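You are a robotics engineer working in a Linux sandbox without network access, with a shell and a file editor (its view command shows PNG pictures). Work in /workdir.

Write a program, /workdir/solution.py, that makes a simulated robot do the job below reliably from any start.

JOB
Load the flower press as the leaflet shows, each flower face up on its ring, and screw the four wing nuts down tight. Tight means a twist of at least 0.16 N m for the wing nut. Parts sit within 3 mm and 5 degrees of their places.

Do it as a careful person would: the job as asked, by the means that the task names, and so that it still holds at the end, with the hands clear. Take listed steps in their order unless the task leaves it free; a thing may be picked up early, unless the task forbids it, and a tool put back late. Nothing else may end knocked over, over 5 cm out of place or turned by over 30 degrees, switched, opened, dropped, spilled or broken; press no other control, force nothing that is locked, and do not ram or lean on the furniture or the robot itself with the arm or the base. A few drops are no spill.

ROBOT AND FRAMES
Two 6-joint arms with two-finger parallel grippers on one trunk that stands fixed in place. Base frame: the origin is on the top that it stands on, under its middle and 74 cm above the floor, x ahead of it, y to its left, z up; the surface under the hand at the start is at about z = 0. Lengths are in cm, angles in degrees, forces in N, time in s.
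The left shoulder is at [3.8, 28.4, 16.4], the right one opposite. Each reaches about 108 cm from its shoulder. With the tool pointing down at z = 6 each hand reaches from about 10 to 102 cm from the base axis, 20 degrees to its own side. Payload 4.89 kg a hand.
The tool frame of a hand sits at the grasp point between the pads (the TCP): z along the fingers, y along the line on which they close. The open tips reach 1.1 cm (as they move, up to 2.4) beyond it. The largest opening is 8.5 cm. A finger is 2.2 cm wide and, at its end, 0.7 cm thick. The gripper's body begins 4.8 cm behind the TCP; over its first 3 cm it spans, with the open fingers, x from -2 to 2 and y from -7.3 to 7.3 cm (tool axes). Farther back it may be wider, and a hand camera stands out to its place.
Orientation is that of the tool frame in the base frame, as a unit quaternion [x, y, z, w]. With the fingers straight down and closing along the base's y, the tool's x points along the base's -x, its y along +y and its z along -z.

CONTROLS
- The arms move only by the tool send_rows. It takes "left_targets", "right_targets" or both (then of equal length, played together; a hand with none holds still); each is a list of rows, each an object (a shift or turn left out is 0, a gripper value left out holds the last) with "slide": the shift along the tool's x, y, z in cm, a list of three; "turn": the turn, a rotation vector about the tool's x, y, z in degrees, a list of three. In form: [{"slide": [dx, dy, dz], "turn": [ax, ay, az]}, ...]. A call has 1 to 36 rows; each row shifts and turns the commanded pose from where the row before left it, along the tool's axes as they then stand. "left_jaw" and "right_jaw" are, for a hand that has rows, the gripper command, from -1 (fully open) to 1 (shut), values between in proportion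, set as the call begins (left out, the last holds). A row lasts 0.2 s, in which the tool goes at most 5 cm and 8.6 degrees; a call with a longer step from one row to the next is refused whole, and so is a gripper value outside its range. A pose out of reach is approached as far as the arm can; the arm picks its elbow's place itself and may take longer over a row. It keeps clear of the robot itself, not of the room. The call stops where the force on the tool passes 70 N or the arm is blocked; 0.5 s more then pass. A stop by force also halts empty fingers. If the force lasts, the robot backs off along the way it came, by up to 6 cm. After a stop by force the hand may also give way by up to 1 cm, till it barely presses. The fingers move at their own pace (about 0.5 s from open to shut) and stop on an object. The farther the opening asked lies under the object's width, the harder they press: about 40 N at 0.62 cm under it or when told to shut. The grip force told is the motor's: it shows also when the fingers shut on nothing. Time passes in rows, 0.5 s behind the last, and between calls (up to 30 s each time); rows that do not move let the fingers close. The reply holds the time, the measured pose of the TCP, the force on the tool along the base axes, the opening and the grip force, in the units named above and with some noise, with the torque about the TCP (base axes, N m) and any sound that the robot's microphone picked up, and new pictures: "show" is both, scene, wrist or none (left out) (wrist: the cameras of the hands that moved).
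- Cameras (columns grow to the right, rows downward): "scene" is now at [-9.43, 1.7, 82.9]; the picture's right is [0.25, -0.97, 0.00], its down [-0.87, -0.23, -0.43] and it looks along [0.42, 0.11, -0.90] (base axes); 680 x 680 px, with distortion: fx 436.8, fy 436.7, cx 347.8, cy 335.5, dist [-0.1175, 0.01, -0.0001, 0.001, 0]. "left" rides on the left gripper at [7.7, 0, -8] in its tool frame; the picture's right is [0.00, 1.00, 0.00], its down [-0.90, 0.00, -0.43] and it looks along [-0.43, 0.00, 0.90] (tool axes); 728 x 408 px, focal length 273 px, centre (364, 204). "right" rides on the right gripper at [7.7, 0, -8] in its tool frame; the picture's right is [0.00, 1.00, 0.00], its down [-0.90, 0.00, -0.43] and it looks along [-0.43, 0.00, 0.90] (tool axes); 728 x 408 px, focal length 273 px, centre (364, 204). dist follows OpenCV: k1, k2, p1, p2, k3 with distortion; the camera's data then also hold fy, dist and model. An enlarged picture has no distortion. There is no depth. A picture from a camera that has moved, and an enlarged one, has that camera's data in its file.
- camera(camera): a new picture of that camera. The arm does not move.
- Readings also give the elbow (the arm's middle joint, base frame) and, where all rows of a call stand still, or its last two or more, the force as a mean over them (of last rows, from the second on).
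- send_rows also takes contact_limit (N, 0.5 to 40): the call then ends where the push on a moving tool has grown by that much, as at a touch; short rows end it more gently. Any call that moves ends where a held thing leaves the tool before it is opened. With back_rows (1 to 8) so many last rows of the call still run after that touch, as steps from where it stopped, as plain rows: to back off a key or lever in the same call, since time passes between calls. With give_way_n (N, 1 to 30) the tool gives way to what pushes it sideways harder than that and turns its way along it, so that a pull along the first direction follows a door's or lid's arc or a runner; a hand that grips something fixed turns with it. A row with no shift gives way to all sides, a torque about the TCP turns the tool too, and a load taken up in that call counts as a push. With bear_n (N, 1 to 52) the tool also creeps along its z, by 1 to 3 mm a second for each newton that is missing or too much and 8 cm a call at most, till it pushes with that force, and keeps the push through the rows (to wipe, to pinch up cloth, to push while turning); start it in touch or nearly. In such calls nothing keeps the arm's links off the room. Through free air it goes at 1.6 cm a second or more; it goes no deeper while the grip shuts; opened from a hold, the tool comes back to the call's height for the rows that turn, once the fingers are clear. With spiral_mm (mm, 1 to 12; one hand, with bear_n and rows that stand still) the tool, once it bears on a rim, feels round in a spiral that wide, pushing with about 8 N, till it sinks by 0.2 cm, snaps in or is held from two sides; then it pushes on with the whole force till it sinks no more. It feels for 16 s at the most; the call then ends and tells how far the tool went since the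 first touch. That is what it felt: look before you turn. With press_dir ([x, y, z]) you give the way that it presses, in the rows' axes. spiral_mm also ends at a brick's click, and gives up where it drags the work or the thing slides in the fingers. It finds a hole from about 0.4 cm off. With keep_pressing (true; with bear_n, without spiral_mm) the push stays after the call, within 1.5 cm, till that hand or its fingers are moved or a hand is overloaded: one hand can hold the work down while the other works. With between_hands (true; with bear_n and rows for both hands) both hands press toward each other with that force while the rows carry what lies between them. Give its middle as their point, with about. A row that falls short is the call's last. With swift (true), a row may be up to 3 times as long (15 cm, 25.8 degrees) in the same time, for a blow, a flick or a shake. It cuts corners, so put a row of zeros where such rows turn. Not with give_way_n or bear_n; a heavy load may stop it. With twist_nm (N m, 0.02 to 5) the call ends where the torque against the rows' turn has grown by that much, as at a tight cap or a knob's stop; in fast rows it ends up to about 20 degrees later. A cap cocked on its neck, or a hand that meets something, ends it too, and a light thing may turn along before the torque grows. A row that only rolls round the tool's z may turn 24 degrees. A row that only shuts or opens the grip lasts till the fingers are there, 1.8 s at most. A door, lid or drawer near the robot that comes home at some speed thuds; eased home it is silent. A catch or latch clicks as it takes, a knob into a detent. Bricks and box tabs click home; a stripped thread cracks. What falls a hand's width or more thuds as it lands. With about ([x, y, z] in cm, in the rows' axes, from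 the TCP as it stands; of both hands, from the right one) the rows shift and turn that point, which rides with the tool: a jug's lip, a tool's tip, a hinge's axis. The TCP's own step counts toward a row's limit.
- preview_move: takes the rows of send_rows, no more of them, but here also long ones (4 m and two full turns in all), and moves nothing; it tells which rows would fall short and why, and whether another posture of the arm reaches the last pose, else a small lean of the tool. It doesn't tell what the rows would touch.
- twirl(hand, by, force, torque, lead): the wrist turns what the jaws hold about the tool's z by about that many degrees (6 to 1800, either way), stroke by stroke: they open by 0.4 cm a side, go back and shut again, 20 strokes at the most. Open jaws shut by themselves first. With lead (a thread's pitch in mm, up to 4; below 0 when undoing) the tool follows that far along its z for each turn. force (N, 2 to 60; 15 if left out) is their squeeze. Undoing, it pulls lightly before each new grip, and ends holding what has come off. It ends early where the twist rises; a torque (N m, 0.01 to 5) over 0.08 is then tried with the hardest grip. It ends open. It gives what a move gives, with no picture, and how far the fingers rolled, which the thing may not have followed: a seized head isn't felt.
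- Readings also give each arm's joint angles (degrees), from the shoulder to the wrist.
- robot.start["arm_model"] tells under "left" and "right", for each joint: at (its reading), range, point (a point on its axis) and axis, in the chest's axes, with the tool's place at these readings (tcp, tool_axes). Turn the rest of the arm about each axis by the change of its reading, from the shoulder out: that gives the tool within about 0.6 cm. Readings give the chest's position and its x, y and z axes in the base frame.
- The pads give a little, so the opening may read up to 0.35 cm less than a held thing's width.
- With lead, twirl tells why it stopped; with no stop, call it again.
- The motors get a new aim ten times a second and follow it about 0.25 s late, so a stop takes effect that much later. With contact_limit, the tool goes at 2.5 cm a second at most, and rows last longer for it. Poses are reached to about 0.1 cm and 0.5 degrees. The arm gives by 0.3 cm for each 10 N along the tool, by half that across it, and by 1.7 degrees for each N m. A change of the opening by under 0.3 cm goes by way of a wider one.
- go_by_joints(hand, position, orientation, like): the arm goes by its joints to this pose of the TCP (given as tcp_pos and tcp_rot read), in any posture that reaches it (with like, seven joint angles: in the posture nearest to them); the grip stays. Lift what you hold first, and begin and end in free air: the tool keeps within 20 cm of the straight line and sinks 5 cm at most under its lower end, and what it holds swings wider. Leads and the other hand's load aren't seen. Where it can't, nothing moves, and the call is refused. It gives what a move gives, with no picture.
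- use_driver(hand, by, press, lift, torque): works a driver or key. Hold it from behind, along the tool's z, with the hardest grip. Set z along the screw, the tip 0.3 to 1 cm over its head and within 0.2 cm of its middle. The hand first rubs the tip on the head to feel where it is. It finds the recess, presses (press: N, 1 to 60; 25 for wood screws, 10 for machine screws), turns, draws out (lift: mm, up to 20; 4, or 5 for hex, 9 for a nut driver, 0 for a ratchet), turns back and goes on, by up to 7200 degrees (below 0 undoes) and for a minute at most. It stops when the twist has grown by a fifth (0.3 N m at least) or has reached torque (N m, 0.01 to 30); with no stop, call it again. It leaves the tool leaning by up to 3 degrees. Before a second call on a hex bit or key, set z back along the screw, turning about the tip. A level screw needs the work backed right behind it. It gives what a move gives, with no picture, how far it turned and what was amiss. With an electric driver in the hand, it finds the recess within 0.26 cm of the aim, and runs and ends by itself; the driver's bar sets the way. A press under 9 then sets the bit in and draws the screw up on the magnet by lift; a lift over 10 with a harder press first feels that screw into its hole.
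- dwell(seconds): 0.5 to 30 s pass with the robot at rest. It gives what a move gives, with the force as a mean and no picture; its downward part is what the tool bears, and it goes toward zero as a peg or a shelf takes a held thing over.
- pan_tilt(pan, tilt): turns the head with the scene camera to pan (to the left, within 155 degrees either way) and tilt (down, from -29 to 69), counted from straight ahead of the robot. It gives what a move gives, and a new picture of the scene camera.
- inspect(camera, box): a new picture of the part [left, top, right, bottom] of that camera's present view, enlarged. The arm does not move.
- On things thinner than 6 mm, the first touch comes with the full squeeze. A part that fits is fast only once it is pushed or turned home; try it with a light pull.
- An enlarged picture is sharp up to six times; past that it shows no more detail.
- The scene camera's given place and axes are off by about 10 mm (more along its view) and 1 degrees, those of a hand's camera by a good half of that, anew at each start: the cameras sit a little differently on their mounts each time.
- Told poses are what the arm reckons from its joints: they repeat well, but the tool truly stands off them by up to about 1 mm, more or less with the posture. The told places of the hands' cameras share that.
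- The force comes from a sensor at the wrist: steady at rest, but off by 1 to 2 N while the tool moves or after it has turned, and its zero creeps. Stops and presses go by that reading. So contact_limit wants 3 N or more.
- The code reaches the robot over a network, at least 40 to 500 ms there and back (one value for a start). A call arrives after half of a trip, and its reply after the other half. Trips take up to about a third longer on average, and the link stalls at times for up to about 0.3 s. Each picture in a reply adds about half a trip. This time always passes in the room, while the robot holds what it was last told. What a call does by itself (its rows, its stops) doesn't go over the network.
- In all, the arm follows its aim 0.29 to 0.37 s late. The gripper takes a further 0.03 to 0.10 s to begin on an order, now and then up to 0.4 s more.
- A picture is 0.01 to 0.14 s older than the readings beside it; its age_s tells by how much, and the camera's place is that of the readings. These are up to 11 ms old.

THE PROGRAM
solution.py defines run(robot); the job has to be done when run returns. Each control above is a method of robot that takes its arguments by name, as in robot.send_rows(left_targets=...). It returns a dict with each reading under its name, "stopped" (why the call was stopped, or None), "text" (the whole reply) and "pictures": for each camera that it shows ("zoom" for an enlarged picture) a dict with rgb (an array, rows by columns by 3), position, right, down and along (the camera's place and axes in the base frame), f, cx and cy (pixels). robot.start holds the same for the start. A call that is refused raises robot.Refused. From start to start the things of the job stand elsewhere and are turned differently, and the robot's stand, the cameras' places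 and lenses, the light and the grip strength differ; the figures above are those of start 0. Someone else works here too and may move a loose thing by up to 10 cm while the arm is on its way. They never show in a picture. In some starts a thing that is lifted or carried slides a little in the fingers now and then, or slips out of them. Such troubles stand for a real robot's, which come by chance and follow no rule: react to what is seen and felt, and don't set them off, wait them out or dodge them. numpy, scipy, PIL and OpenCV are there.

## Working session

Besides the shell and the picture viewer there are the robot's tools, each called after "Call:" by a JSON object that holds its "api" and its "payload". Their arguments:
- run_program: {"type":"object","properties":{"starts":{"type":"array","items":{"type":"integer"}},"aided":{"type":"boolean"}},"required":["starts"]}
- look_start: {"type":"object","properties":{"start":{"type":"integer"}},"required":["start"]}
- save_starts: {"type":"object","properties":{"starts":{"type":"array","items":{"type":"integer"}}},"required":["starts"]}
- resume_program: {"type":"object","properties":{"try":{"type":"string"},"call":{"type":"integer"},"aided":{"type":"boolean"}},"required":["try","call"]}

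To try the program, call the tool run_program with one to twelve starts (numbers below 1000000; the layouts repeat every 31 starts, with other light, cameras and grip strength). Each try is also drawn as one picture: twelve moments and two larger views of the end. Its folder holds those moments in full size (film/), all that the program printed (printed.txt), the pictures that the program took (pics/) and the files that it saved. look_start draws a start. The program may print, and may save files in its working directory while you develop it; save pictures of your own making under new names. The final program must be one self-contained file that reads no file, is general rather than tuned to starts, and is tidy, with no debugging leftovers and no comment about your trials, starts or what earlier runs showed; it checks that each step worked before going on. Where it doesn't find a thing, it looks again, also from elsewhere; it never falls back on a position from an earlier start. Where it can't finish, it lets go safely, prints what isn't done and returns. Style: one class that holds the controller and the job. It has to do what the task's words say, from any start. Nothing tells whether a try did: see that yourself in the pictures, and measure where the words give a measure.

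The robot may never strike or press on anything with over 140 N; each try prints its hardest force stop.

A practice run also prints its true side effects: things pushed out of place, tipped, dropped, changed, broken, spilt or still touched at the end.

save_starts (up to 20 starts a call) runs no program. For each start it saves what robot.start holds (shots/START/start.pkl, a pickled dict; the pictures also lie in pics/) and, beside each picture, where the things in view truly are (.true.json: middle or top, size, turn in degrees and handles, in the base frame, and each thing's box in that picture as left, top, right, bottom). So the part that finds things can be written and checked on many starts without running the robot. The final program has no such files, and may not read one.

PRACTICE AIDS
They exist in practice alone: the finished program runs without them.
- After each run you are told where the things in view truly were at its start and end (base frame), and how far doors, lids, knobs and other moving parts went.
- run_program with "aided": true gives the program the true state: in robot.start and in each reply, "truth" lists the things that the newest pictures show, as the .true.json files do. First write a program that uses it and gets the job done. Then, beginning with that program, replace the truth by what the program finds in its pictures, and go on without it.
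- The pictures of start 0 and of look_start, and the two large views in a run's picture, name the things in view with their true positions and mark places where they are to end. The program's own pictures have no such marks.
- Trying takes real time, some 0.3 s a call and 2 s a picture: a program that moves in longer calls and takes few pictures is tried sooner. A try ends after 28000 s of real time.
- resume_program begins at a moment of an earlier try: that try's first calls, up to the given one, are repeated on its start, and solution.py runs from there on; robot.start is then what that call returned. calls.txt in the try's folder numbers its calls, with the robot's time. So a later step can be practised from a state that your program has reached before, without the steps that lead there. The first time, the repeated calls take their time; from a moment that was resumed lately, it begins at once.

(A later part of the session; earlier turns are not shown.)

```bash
        self.held, self.load[hand] = None, NO_LOAD
        self.set_jaws(hand, opening)

    def best_yaw(self, hand, kind, pose, yaws):
        """The yaw at which a part is set down with the most room."""
        def merit(yaw):
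            goal = self.grip_pose(kind, pose, yaw)
            room = self.clearance(hand, [self.shifted(goal, 6 * UP), goal], GRIPS[kind].width + 0.8, (self.stack, "table"))
            return min(room, 1.5) - abs(self.wrap(yaw - self.heading(hand, pose[:3, 3]))) / 500
        return max(yaws, key=merit)

    def hold_over(self, hand, point, height):
        """Brings the middle of the held part straight over a point, with the TCP at a height."""
        position = np.array([*(point - self.pose(hand)[:3, :3] @ self.held.pose[:3, 3])[:2], height])
        self.slide(hand, position - self.pose(hand)[:3, 3] + 0.2 * UP)
        self.settle(hand, position, 0.04, 4)

    def view_of_stack(self):
        """An enlarged picture of the stack from straight above, by the hand that is at work."""
        middle = self.pad_seat(self.busy, 0, self.level)[:3, 3]
        self.require(self.look_down(self.busy, middle, self.level + 23), "there is no room to look at the press")
        return self.zoom(self.busy, middle, 10.5)

    def note_strays(self, view, kind, places, within):
        """Notes the parts that lie on the stack, but not in one of the places."""
        self.forget(*[thing for thing in self.known(kind) if self.in_press(thing.pose)])
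        for pose in self.finders[kind](view, self.level + GRIPS[kind].face):
            pose, share = self.refine(view, kind, pose)
            if share > 0.5 and self.in_press(pose) and all(np.hypot(*(pose[:3, 3] - place)[:2]) > within for place in places):
                self.debug("stray", kind, pose[:3, 3])
                self.note(kind, pose)

    # ------------------------------------------------------------- flowers

    def flower_place(self, hand, corner):
        """Where a flower's heart belongs: midway between its ring and that ring's place in the press."""
        seat, offset = self.pad_seat(hand, 0, self.level + HEART_HEIGHT), np.array([*corner, 0]) * RING_OFFSET
        return (self.apply(seat @ self.pad_shift, offset) + self.apply(seat, offset)) / 2

    def bare_rings(self, kind, corners):
        """Looks at the top pad and gives the rings that have no flower on their middle."""
        view, seat = self.view_of_stack(), self.pad_seat(self.busy, 0, self.level)
        pad, share = self.fit([view], "pad", seat)
        if share > 0.4:
            self.pad_shift = np.linalg.inv(seat) @ pad
        places = {corner: self.flower_place(self.busy, corner) for corner in corners}
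        fits = {corner: self.refine(view, kind, self.flat(place)) for corner, place in places.items()}
        self.debug("rings", share, self.coordinates(self.pad_shift), [(round(share, 2), (pose[:2, 3] - places[c][:2]).round(2).tolist()) for c, (pose, share) in fits.items()])
        filled = [corner for corner, (pose, share) in fits.items()
                  if share > 0.6 and np.linalg.norm(pose[:3, 3] - places[corner]) < 0.17]
        self.note_strays(view, kind, [places[corner] for corner in filled], 1.0)
        return [corner for corner in corners if corner not in filled]

    def lay_flower(self, kind, corner):
        hand, grip = self.pick(kind), GRIPS[kind]
        place = self.flower_place(hand, corner)
        turns = np.degrees(np.arctan2(corner[1], corner[0])) + np.array([0, 180]) if any(corner) else np.arange(0, 360, 45)
        yaw = self.best_yaw(hand, kind, self.flat(place), self.yaw_of(self.press[hand]) + turns)
        goal = self.grip_pose(kind, self.flat(place), yaw)
        self.travel(hand, self.shifted(goal, (BOLT_TOP + 3 - self.level) * UP))
        self.move(hand, self.shifted(goal, 1.8 * UP), step=1.5)
        self.require(self.still_held(hand), f"the {kind} has slipped out")
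        self.hold_over(hand, place, self.level + 0.12 + max(self.tip_reach(grip.width), self.held.pose[2, 3] + HEART_HEIGHT))
        self.release(hand, grip.width + 0.7)
        self.slide(hand, 8 * UP, step=2)
        self.stack.pose = self.shifted(self.stack.pose, (self.level + FLOWER_THICK - self.stack.pose[2, 3]) * UP)

E
cat > src/60_board.py <<'E'
    # ----------------------------------------------------------- top board

    def lay_board(self):
        hand = self.pick("board")
        seat = self.pad_seat(hand, 0, self.level + BOARD_THICK)
        square = self.yaw_of(seat) + self.yaw_of(self.pose(hand)) + 180 - self.yaw_of(self.pose(hand) @ self.held.pose)
        load, self.load[hand] = self.load[hand], NO_LOAD
        seat = seat @ self.flat(ORIGIN, self.best_yaw(hand, "board", seat, square + np.arange(0, 360, 90)) - square)
        self.load[hand], rise = load, BOLT_TOP - self.level
        self.travel(hand, self.shifted(seat, (rise + 2.5) * UP) @ np.linalg.inv(self.held.pose))
        for offset in ((0, 0, 0), (0, 0, 0), (0.15, 0, 0), (-0.15, 0, 0), (0, 0.15, 0), (0, -0.15, 0), None):
            self.require(offset and self.still_held(hand), "the top board does not go over the bolts")
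            goal = self.shifted(seat, (rise + 0.4) * UP + offset) @ np.linalg.inv(self.held.pose)
            self.move(hand, goal, step=0.7, swing=2)
            self.settle(hand, goal[:3, 3], 0.05, 4)
            self.slide(hand, -(rise + 0.7) * UP, step=0.15, contact_limit=7)
            short = (self.pose(hand) @ self.held.pose)[2, 3] - seat[2, 3]
            self.debug("board short", short)
            if short < 0.4:
                break
            self.slide(hand, (rise + 1 - short) * UP)
        self.release(hand, GRIPS["board"].width + 1.5)
        self.slide(hand, 7 * UP, step=2)
        self.level += BOARD_THICK
        self.stack.pose = self.shifted(self.stack.pose, BOARD_THICK * UP)
        self.note("lid", self.stack.pose)

E
cat > src/65_bolts.py <<'E'
    # ---------------------------------------------------- washers and nuts

    def on_bolt(self, hand, corner, height):
        return self.apply(self.press[hand], (*np.multiply(corner, BOLT_OFFSET), height - BASE_TOP))

    def thread_on(self, hand, corner, depth):
        """Measures a bolt's tip and slips the held washer or nut over it, at least 0.4 cm and at most depth."""
        kind, grip = self.held.kind, GRIPS[self.held.kind]
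        tip = self.on_bolt(hand, corner, BOLT_TOP)
        place = self.flat(tip + grip.face * UP)
        yaw = self.best_yaw(hand, kind, self.shifted(place, 3 * UP), self.heading(hand, tip) + np.arange(0, 360, 45))
        self.travel(hand, self.lookouts(hand, kind, place, yaw)[0])
        seen, share = self.find_flat_ring(self.zoom(hand, tip, 1.2), self.flat(tip), 0, BOLT_TIP_RADIUS, 0.35)
        self.debug("tip", share, seen[:3, 3] - tip)
        tip = seen[:3, 3] if share > 0.35 else tip
        self.move(hand, self.shifted(self.grip_pose(kind, place, yaw), 2 * UP))
        for offset in ((0, 0, 0), (0, 0, 0), (0.12, 0, 0), (-0.12, 0, 0), (0, 0.12, 0), (0, -0.12, 0)):
            self.require(self.still_held(hand), f"the {kind} has slipped out")
            touching = BOLT_TOP + grip.face + self.held.pose[2, 3]
            self.hold_over(hand, tip + offset, touching + 0.45)
            self.slide(hand, -(depth + 0.45) * UP, step=0.12, contact_limit=4)
            reached = touching - self.pose(hand)[2, 3]
            self.debug("threaded", kind, reached)
            if reached > 0.4:
                self.release(hand, grip.width + 0.8)
                self.slide(hand, 4 * UP, step=2)
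                return
            self.held.pose[2, 3] -= reached
            self.slide(hand, 1.0 * UP)
        raise RuntimeError(f"the {kind} does not go over its bolt")

    def bare_bolts(self):
        """Looks at the top board and gives the bolts that have no washer round them."""
        view = self.view_of_stack()
        places = {corner: self.on_bolt(self.busy, corner, self.level + WASHER_THICK) for corner in CROSSWISE}
        fits = {corner: self.refine(view, "washer", self.flat(place)) for corner, place in places.items()}
        self.debug("bolts", [(round(share, 2), (pose[:2, 3] - places[c][:2]).round(2).tolist()) for c, (pose, share) in fits.items()])
        self.note_strays(view, "washer", places.values(), 1.2)
        return [corner for corner, (pose, share) in fits.items()
                if share < 0.5 or np.linalg.norm(pose[:3, 3] - places[corner]) > 0.25]

    def lay_washer(self, corner):
        hand = self.pick("washer")
        below = max(self.tip_reach(GRIPS["washer"].width) - self.held.pose[2, 3] - WASHER_THICK, 0)
        self.thread_on(hand, corner, BOLT_TOP - self.level - below - 0.2)

    def bolts_without_nuts(self):
        """Looks at the top board and gives the bolts that have no nut on them."""
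        view = self.view_of_stack()
        self.forget(*self.known("fitted nut"))
        places = {corner: self.on_bolt(self.busy, corner, BOLT_TOP) for corner in CROSSWISE}
        bare = []
        for corner, place in places.items():
            chart = self.chart(view, self.flat(place), 0.8, 0.05)
            self.debug("brass", chart.yellow.mean())
            if chart.yellow.mean() > 0.25:
                self.note("fitted nut", self.flat(place))
            else:
                bare.append(corner)
        self.note_strays(view, "nut", places.values(), 1.5)
        return bare

    def lay_nut(self, corner):
        self.thread_on(self.pick("nut"), corner, 1.0)

    def stroke_start(self, hand, nut):
        """A tool pose on a nut's wing tips from which the wrist can make half a turn and more."""
        def room(yaw):
            poses = [self.grip_pose("nut", nut.pose, yaw - turn) for turn in range(-10, 231, 20)]
            return self.clearance(hand, poses, NUT_OPENING, (self.stack, self.bolts, *self.known("fitted nut")))
        yaw = max(self.grip_yaws(nut), key=room)
        return self.grip_pose("nut", nut.pose, yaw), yaw

    def twist(self, hand):
        """The twist on the tool at rest, against a clockwise turn."""
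        return self.call("dwell", seconds=0.5)[hand + "_torque"][2]

    def screw_down(self, corner):
        """Runs a nut down by half turns, then draws it tight in small steps."""
        hand, firmly = self.busy, GRIPS["nut"].width - 0.7
        nut = SimpleNamespace(kind="nut", pose=self.flat(self.on_bolt(hand, corner, BOLT_TOP + 0.2)))
        self.locate(hand, nut, self.heading(hand, nut.pose[:3, 3]))
        start, yaw = self.stroke_start(hand, nut)
        self.travel(hand, self.shifted(start, 3.5 * UP), NUT_OPENING)
        self.require(not self.move(hand, start, step=0.5, contact_limit=5), "the way to a nut's wings is blocked")
        self.settle(hand, start[:3, 3], 0.04, 4)
        height, seated = start[2, 3], start[2, 3] - nut.pose[2, 3] + self.level + WASHER_THICK + BOSS_HEIGHT
        while True:
            self.require(height > seated - 0.35, "a nut turns without getting tight")
            slack = self.now[hand + "_torque"][2]
            self.require(self.set_jaws(hand, firmly) > firmly + 0.5, "the fingers miss a nut's wing tips")
            near = height < seated + 0.15
            stopped = self.roll(hand, 180, 6 if near else 23, THREAD_PITCH / 2, twist_nm=0.17 if near else 0.22)
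            self.debug("stroke", height - seated, self.width(hand), self.now[hand + "_finger_force"], self.now[hand + "_torque"][2] - slack, self.now[hand + "_wrist_force"], (stopped or "")[:50])
            if stopped and self.draw_tight(hand, slack):
                break
            turned = self.wrap(yaw + 180 - self.yaw_of(self.pose(hand)) - 170) + 170
            height -= THREAD_PITCH * turned / 360
            self.set_jaws(hand, NUT_OPENING)
            self.roll(hand, -180, sink=self.pose(hand)[2, 3] - height)
            self.require(abs(turned - 180) < 20, "a nut binds on its thread")
        self.require(height < seated + 0.25, "a nut is stuck above its washer")
        self.slide(hand, 4 * UP, step=2)

    def draw_tight(self, hand, slack):
        """Turns the gripped nut on until the twist is reached, and lets go; False if the twist doesn't rise."""
        twists = []
        while len(twists) < 20 and max(twists, default=0) < slack + AIMED_TWIST:
            self.roll(hand, 2.0)
            twists.append(self.twist(hand))
        self.set_jaws(hand, NUT_OPENING)
        free = self.twist(hand)
        self.debug("tight", np.round(twists, 2), slack, free)
        return max(twists) - max(slack, free) >= LEAST_TWIST

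E
cat > src/80_job.py <<'E'
    # ----------------------------------------------------------------- job

    def let_go(self):
        """Puts back what is held, opens the fingers and draws the working hand clear."""
        hand, held = self.busy, self.held
        away = [self.nudged(self.pose(hand), (0, 0, -4, 0, 0, 0))]
        if self.still_held(hand):
            try:
                self.travel(hand, held.back[0])
                self.move(hand, held.back[1], step=0.4, contact_limit=5)
                away = held.away
            except (RuntimeError, self.robot.Refused):
                self.slide(hand, -self.pose(hand)[2, 3] * UP, step=0.5, contact_limit=5)
                away = [self.nudged(self.pose(hand), (0, 0, -4, 0, 0, 0))]
        self.release(hand, held.opening if held else self.width(hand) + 0.8)
        self.move(hand, *away, step=1.3, swing=4)
        self.slide(hand, max(0, 16 - self.pose(hand)[2, 3]) * UP, step=2)

    def recover(self):
        """After a setback: frees the hand and looks at what now lies below it."""
        self.let_go()
        if self.busy in self.press and self.look_down(self.busy, self.pose(self.busy)[:3, 3] * (1, 1, 0), 34):
            self.take_stock(self.look(self.busy))

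    def attempt(self, step, *arguments):
        for _ in range(TRIES - 1):
            try:
                return step(*arguments)
            except (RuntimeError, self.robot.Refused) as trouble:
                print(f"Trying again: {trouble}")
                self.debug("SETBACK", trouble)
                self.recover()
        return step(*arguments)

    def fill(self, empty_places, put):
        """Puts parts in until a look shows none of their places empty."""
        def put_next():
            empty = empty_places()
            if empty:
                put(empty[0])
            return not empty

        self.require(any(self.attempt(put_next) for _ in range(4 + TRIES)), "the parts do not stay in their places")

    def work(self):
        pad = partial(self.attempt, self.lay_pad)
        steps = [
            ("finding the press and its parts", partial(self.attempt, self.get_ready)),
            ("the first pad", pad),
            ("the daisies", partial(self.fill, partial(self.bare_rings, "daisy", CORNERS), partial(self.lay_flower, "daisy"))),
            ("the second pad", pad),
            ("the gerbera", partial(self.fill, partial(self.bare_rings, "gerbera", [(0, 0)]), partial(self.lay_flower, "gerbera"))),
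            ("the third pad", pad),
            ("the top board", partial(self.attempt, self.lay_board)),
            ("the washers", partial(self.fill, self.bare_bolts, self.lay_washer)),
            ("putting on the wing nuts", partial(self.fill, self.bolts_without_nuts, self.lay_nut)),
            *[(f"tightening wing nut {number}", partial(self.attempt, self.screw_down, corner))
              for number, corner in enumerate(CROSSWISE, 1)],
        ]
        steps = steps[getattr(self, "skip", 0):]
        try:
            while steps:
                steps[0][1]()
                self.skip = getattr(self, "skip", 0) + 1; checkpoint(self, f"s{self.skip}")
                steps.pop(0)
            print("The press is loaded and its four wing nuts are tight.")
        except (RuntimeError, self.robot.Refused) as trouble:
            print(f"Stopped: {trouble}. Not done: {', '.join(name for name, _ in steps)}.")
            self.let_go()
        for hand in (self.busy, OTHER[self.busy]):
            with suppress(RuntimeError, self.robot.Refused):
                self.park(hand)


def run(robot):
    FlowerPress(robot).work()
E
python3 - <<'E'
p='/workdir/src/00_head.py'; t=open(p).read()
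t=t.replace("from functools","from contextlib import suppress\nfrom functools")
t=t.replace("(-1, -1), (-1, 1))\n","(-1, -1), (-1, 1))\nCROSSWISE = ((1, 1), (-1, -1), (1, -1), (-1, 1))\n")
t=t.replace("TRIES = 6","NUT_OPENING = 4.8\nTRIES = 6")
open(p,'w').write(t)
p='/workdir/dev/hooks.py'; t=open(p).read()
t=t.replace('''for x in a],flush=True)''','''for x in a],file=open('log.txt','a'))''')
t=t.replace("d['start']={k:v for k,v in s.robot.start.items() if k in('arm_model','pictures')}","d['start']={'arm_model':s.robot.start['arm_model'],'pictures':{c:{**p,'rgb':p['rgb'].shape} for c,p in s.robot.start['pictures'].items()}}")
open(p,'w').write(t)
p='/workdir/dev/mk.sh'; t=open(p).read()
t=t.replace("p['rgb']=p['rgb'].shape","p['rgb']=getattr(p['rgb'],'shape',p['rgb'])")
open(p,'w').write(t)
p='/workdir/dev/off.py'; t=open(p).read()
t=t.replace("f.start.update(d.pop('start'));","st=d.pop('start'); [p.update(rgb=np.zeros(p['rgb'],np.uint8)) for p in st['pictures'].values() if isinstance(p['rgb'],tuple)]; f.start.update(st);")
t=t.replace("foot=s.arms[h].points[0]; side=np.sign(foot[1]); put(s,h,s.pointing_down((foot[0]+10,foot[1]+46*side,34),45*side))","put(s,h,s.parking(h))")
open(p,'w').write(t)
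E
echo "" > dev/full.py
cat > dev/res.py <<'E'
def run(robot):
    restore(robot,BLOB).work()
E
cat > dev/o9.py <<'E'
exec(open('dev/off.py').read())
s=from_ck('runs/030_start0/ck_nut_on_338.pkl')
fs=sorted(glob.glob('runs/030_start0/pics/*_zoom.png'))[-7:]
for f in (fs[3],fs[4]):
    v=s.view('left',load(f)); tool=v.told@np.linalg.inv(s.mounts['left'])
    exp=s.flat(s.apply(tool,(0,0,2.26)))
    p,sh=s.refine(v,'nut',exp); print(sh,p[:2,3]-exp[:2,3])
for f in fs[:2]:
    v=s.view('left',load(f))
    for z in (1.0,1.8):
      for p in s.find_nuts(v,z):
        p,sh=s.refine(v,'nut',p); print(z,sh,p[:3,3])
v=s.view('left',load(fs[2])); tip=s.on_bolt('left',CORNERS[0],7.7); p,sh=s.find_flat_ring(v,s.flat(tip),0,.3,.35); print(sh,p[:3,3]-tip)
s=from_ck('runs/014_start0/ck_survey_53.pkl'); s.level=1.8; parked(s)
import time; t=time.time(); p=s.plan_pad(s.known('pad'),1.8); print(p.merit,p.hand,time.time()-t)
s.rail=0
for k in GRIPS:
    t=time.time(); th,h,y=s.plan_pick(s.known(k)); print(k,th.pose[:2,3],h,y,time.time()-t)
E
python3 dev/o9.py
```

```text
0.7151686 [ 0.16 -0.09]
0.73564065 [ 0.16 -0.09]
1.0 0.43046445 [ 10.81 -22.75   1.  ]
1.8 0.31470895 [ 10.8  -22.74   1.8 ]
1.0 0.6797534 [ 10.81 -22.74   1.  ]
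1.8 0.49651295 [ 11.06 -22.42   1.8 ]
0.82956266 [0.   0.03 0.  ]
0.44459205981727107 left 1.105098009109497
daisy [46.64 19.22] left 330 0.8729860782623291
gerbera [ 46.04 -10.31] right 30 0.19446372985839844
board [24.14 -7.61] right 60 0.2264246940612793
washer [ 39.76 -22.41] right 0 0.1418757438659668
nut [ 53.41 -26.69] right 420.150023460601 0.11649298667907715
```

```bash
cd /workdir; ls; wc -l src/*.py dev/*.py; cat dev/mk.sh dev/full.py dev/hooks.py dev/res.py dev/off.py
```

```text
__pycache__
dev
pics
runs
shots
solution.py
src
start0
   100 src/00_head.py
   133 src/10_geom.py
   123 src/15_clear.py
    96 src/20_motion.py
   208 src/30_vision.py
   137 src/35_find.py
   181 src/40_survey.py
   160 src/50_pads.py
   202 src/55_pick.py
    27 src/60_board.py
   115 src/65_bolts.py
    76 src/80_job.py
    19 dev/e1.py
    15 dev/e10.py
    21 dev/e11.py
    36 dev/e12.py
     6 dev/e13.py
     6 dev/e14.py
    25 dev/e15.py
    30 dev/e2.py
    12 dev/e3.py
    16 dev/e4.py
    48 dev/e5.py
     8 dev/e6.py
    18 dev/e7.py
    10 dev/e8.py
    12 dev/e9.py
     1 dev/full.py
    32 dev/hooks.py
    48 dev/lib.py
    44 dev/m1.py
    42 dev/m2.py
    18 dev/m3.py
     9 dev/mont.py
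    24 dev/o1.py
    24 dev/o2.py
     2 dev/o3.py
    12 dev/o4.py
    13 dev/o5.py
    46 dev/o6.py
     6 dev/o7.py
    19 dev/o8.py
    18 dev/o9.py
    30 dev/off.py
     2 dev/res.py
    38 dev/vis.py
  2268 total
#!/bin/bash
# mk.sh experiment.py [checkpoint.pkl]
cat /workdir/src/[0-8]*.py /workdir/dev/hooks.py "$1" > /workdir/solution.py
if [ -n "$2" ]; then python3 - "$2" >> /workdir/solution.py <<'P'
import sys,pickle,base64,zlib
d=pickle.load(open(sys.argv[1],'rb'))
for p in d['start']['pictures'].values(): p['rgb']=getattr(p['rgb'],'shape',p['rgb'])
print('BLOB=%r'%base64.b85encode(zlib.compress(pickle.dumps(d))).decode())
P
fi
python3 -m py_compile /workdir/solution.py


import pickle, os
np.set_printoptions(precision=2,suppress=True,linewidth=200)
def _debug(s,*a):
    print(f"[{s.now['t']:.0f}s #{getattr(s,'ncalls',0)}]",*[round(float(x),3) if isinstance(x,(float,np.floating)) else x for x in a],file=open('log.txt','a'))
FlowerPress.debug=_debug
_call=FlowerPress.call
def _counted(s,control,**k):
    s.ncalls=getattr(s,'ncalls',0)+1
    return _call(s,control,**k)
FlowerPress.call=_counted
STATE=('things','press','stack','bolts','corrections','gains','mounts','load','ncalls')
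def checkpoint(s,name):
    d={k:v for k,v in s.__dict__.items() if k not in ('robot','now','arms','models','finders','whole')}
    d['told']=s.whole['scene'].told
    d['start']={'arm_model':s.robot.start['arm_model'],'pictures':{c:{**p,'rgb':p['rgb'].shape} for c,p in s.robot.start['pictures'].items()}}
    pickle.dump(d,open(f'ck_{name}_{s.ncalls}.pkl','wb')); s.debug('checkpoint',name)
def restore(robot,blob):
    import base64,zlib
    d=pickle.loads(zlib.decompress(base64.b85decode(blob)))
    st=d.pop('start')
    for p in st['pictures'].values(): p['rgb']=np.zeros(p['rgb'],np.uint8)
    robot.start.update(st)
    s=FlowerPress(robot); s.whole['scene'].told=d.pop('told'); s.__dict__.update(d); return s
def show(s,h,tag=''):
    t=s.now
    s.debug(tag, h, t[h+'_tcp_pos'], 'F', t[h+'_wrist_force'], 'T', t[h+'_torque'], 'w', t[h+'_width'], t[h+'_finger_force'], t.get('stopped') or '')
def truth(rep,name):
    return [(t['centre'],t['yaw'],t['tilt']) for t in rep.get('truth',[]) if t['name']==name and abs(t['centre'][0]-31)<12] or ''
def bevelfix(s):
    for h in s.arms: s.corrections[h]=np.linalg.inv(s.mounts[h])@s.frame((0,0,0.13))@s.mounts[h]@s.corrections[h]
    T=s.whole['scene'].told; s.corrections['scene']=np.linalg.inv(T)@s.frame((0,0,-0.13))@T@s.corrections['scene']
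def run(robot):
    restore(robot,BLOB).work()
import glob,json,pickle,numpy as np
src=''.join(open(f).read() for f in sorted(glob.glob('/workdir/src/[0-8]*.py')))
exec(compile(src,'sol','exec'))
class Fake:
    class Refused(Exception): pass
    def __init__(s,n): s.start=pickle.load(open(f'/workdir/shots/{n}/start.pkl','rb'))
def things(n):
    T={}
    for c in ['scene','left','right']:
        for t in json.load(open(f'/workdir/shots/{n}/pics/000_{c}.true.json'))['things']: T[(t['name'],tuple(t['centre']))]=t
    return list(T.values())
from PIL import Image
def load(path):
    j=json.load(open(path[:-4]+'.json')); j['rgb']=np.array(Image.open(path).convert('RGB')); return j
def replay(run):
    """FlowerPress on a finished run's start pictures."""
    n=int(run.rstrip('/').split('start')[-1]); f=Fake(n if n<16 else 0)
    f.start['pictures']={c:load(f'{run}/pics/000_{c}.png') for c in('scene','left','right')}
    return FlowerPress(f)
np.set_printoptions(precision=2,suppress=True,linewidth=200)
FlowerPress.debug=lambda s,*a: print(*[round(float(x),3) if isinstance(x,(float,np.floating)) else x for x in a])
def from_ck(path):
    d=pickle.load(open(path,'rb')); f=Fake(0); st=d.pop('start'); [p.update(rgb=np.zeros(p['rgb'],np.uint8)) for p in st['pictures'].values() if isinstance(p['rgb'],tuple)]; f.start.update(st); s=FlowerPress(f); s.whole['scene'].told=d.pop('told',None); s.__dict__.update(d); return s

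def put(s,h,pose,w=8.5):
    j=s.inverse(h,pose); a=np.zeros(7); a[s.arms[h].real]=j
    s.now[h+'_joint angles']=a; s.now[h+'_tcp_pos']=pose[:3,3]; s.now[h+'_tcp_rot']=Rotation.from_matrix(pose[:3,:3]).as_quat(); s.now[h+'_width']=w
def parked(s):
    for h in s.arms:
        put(s,h,s.parking(h))
```

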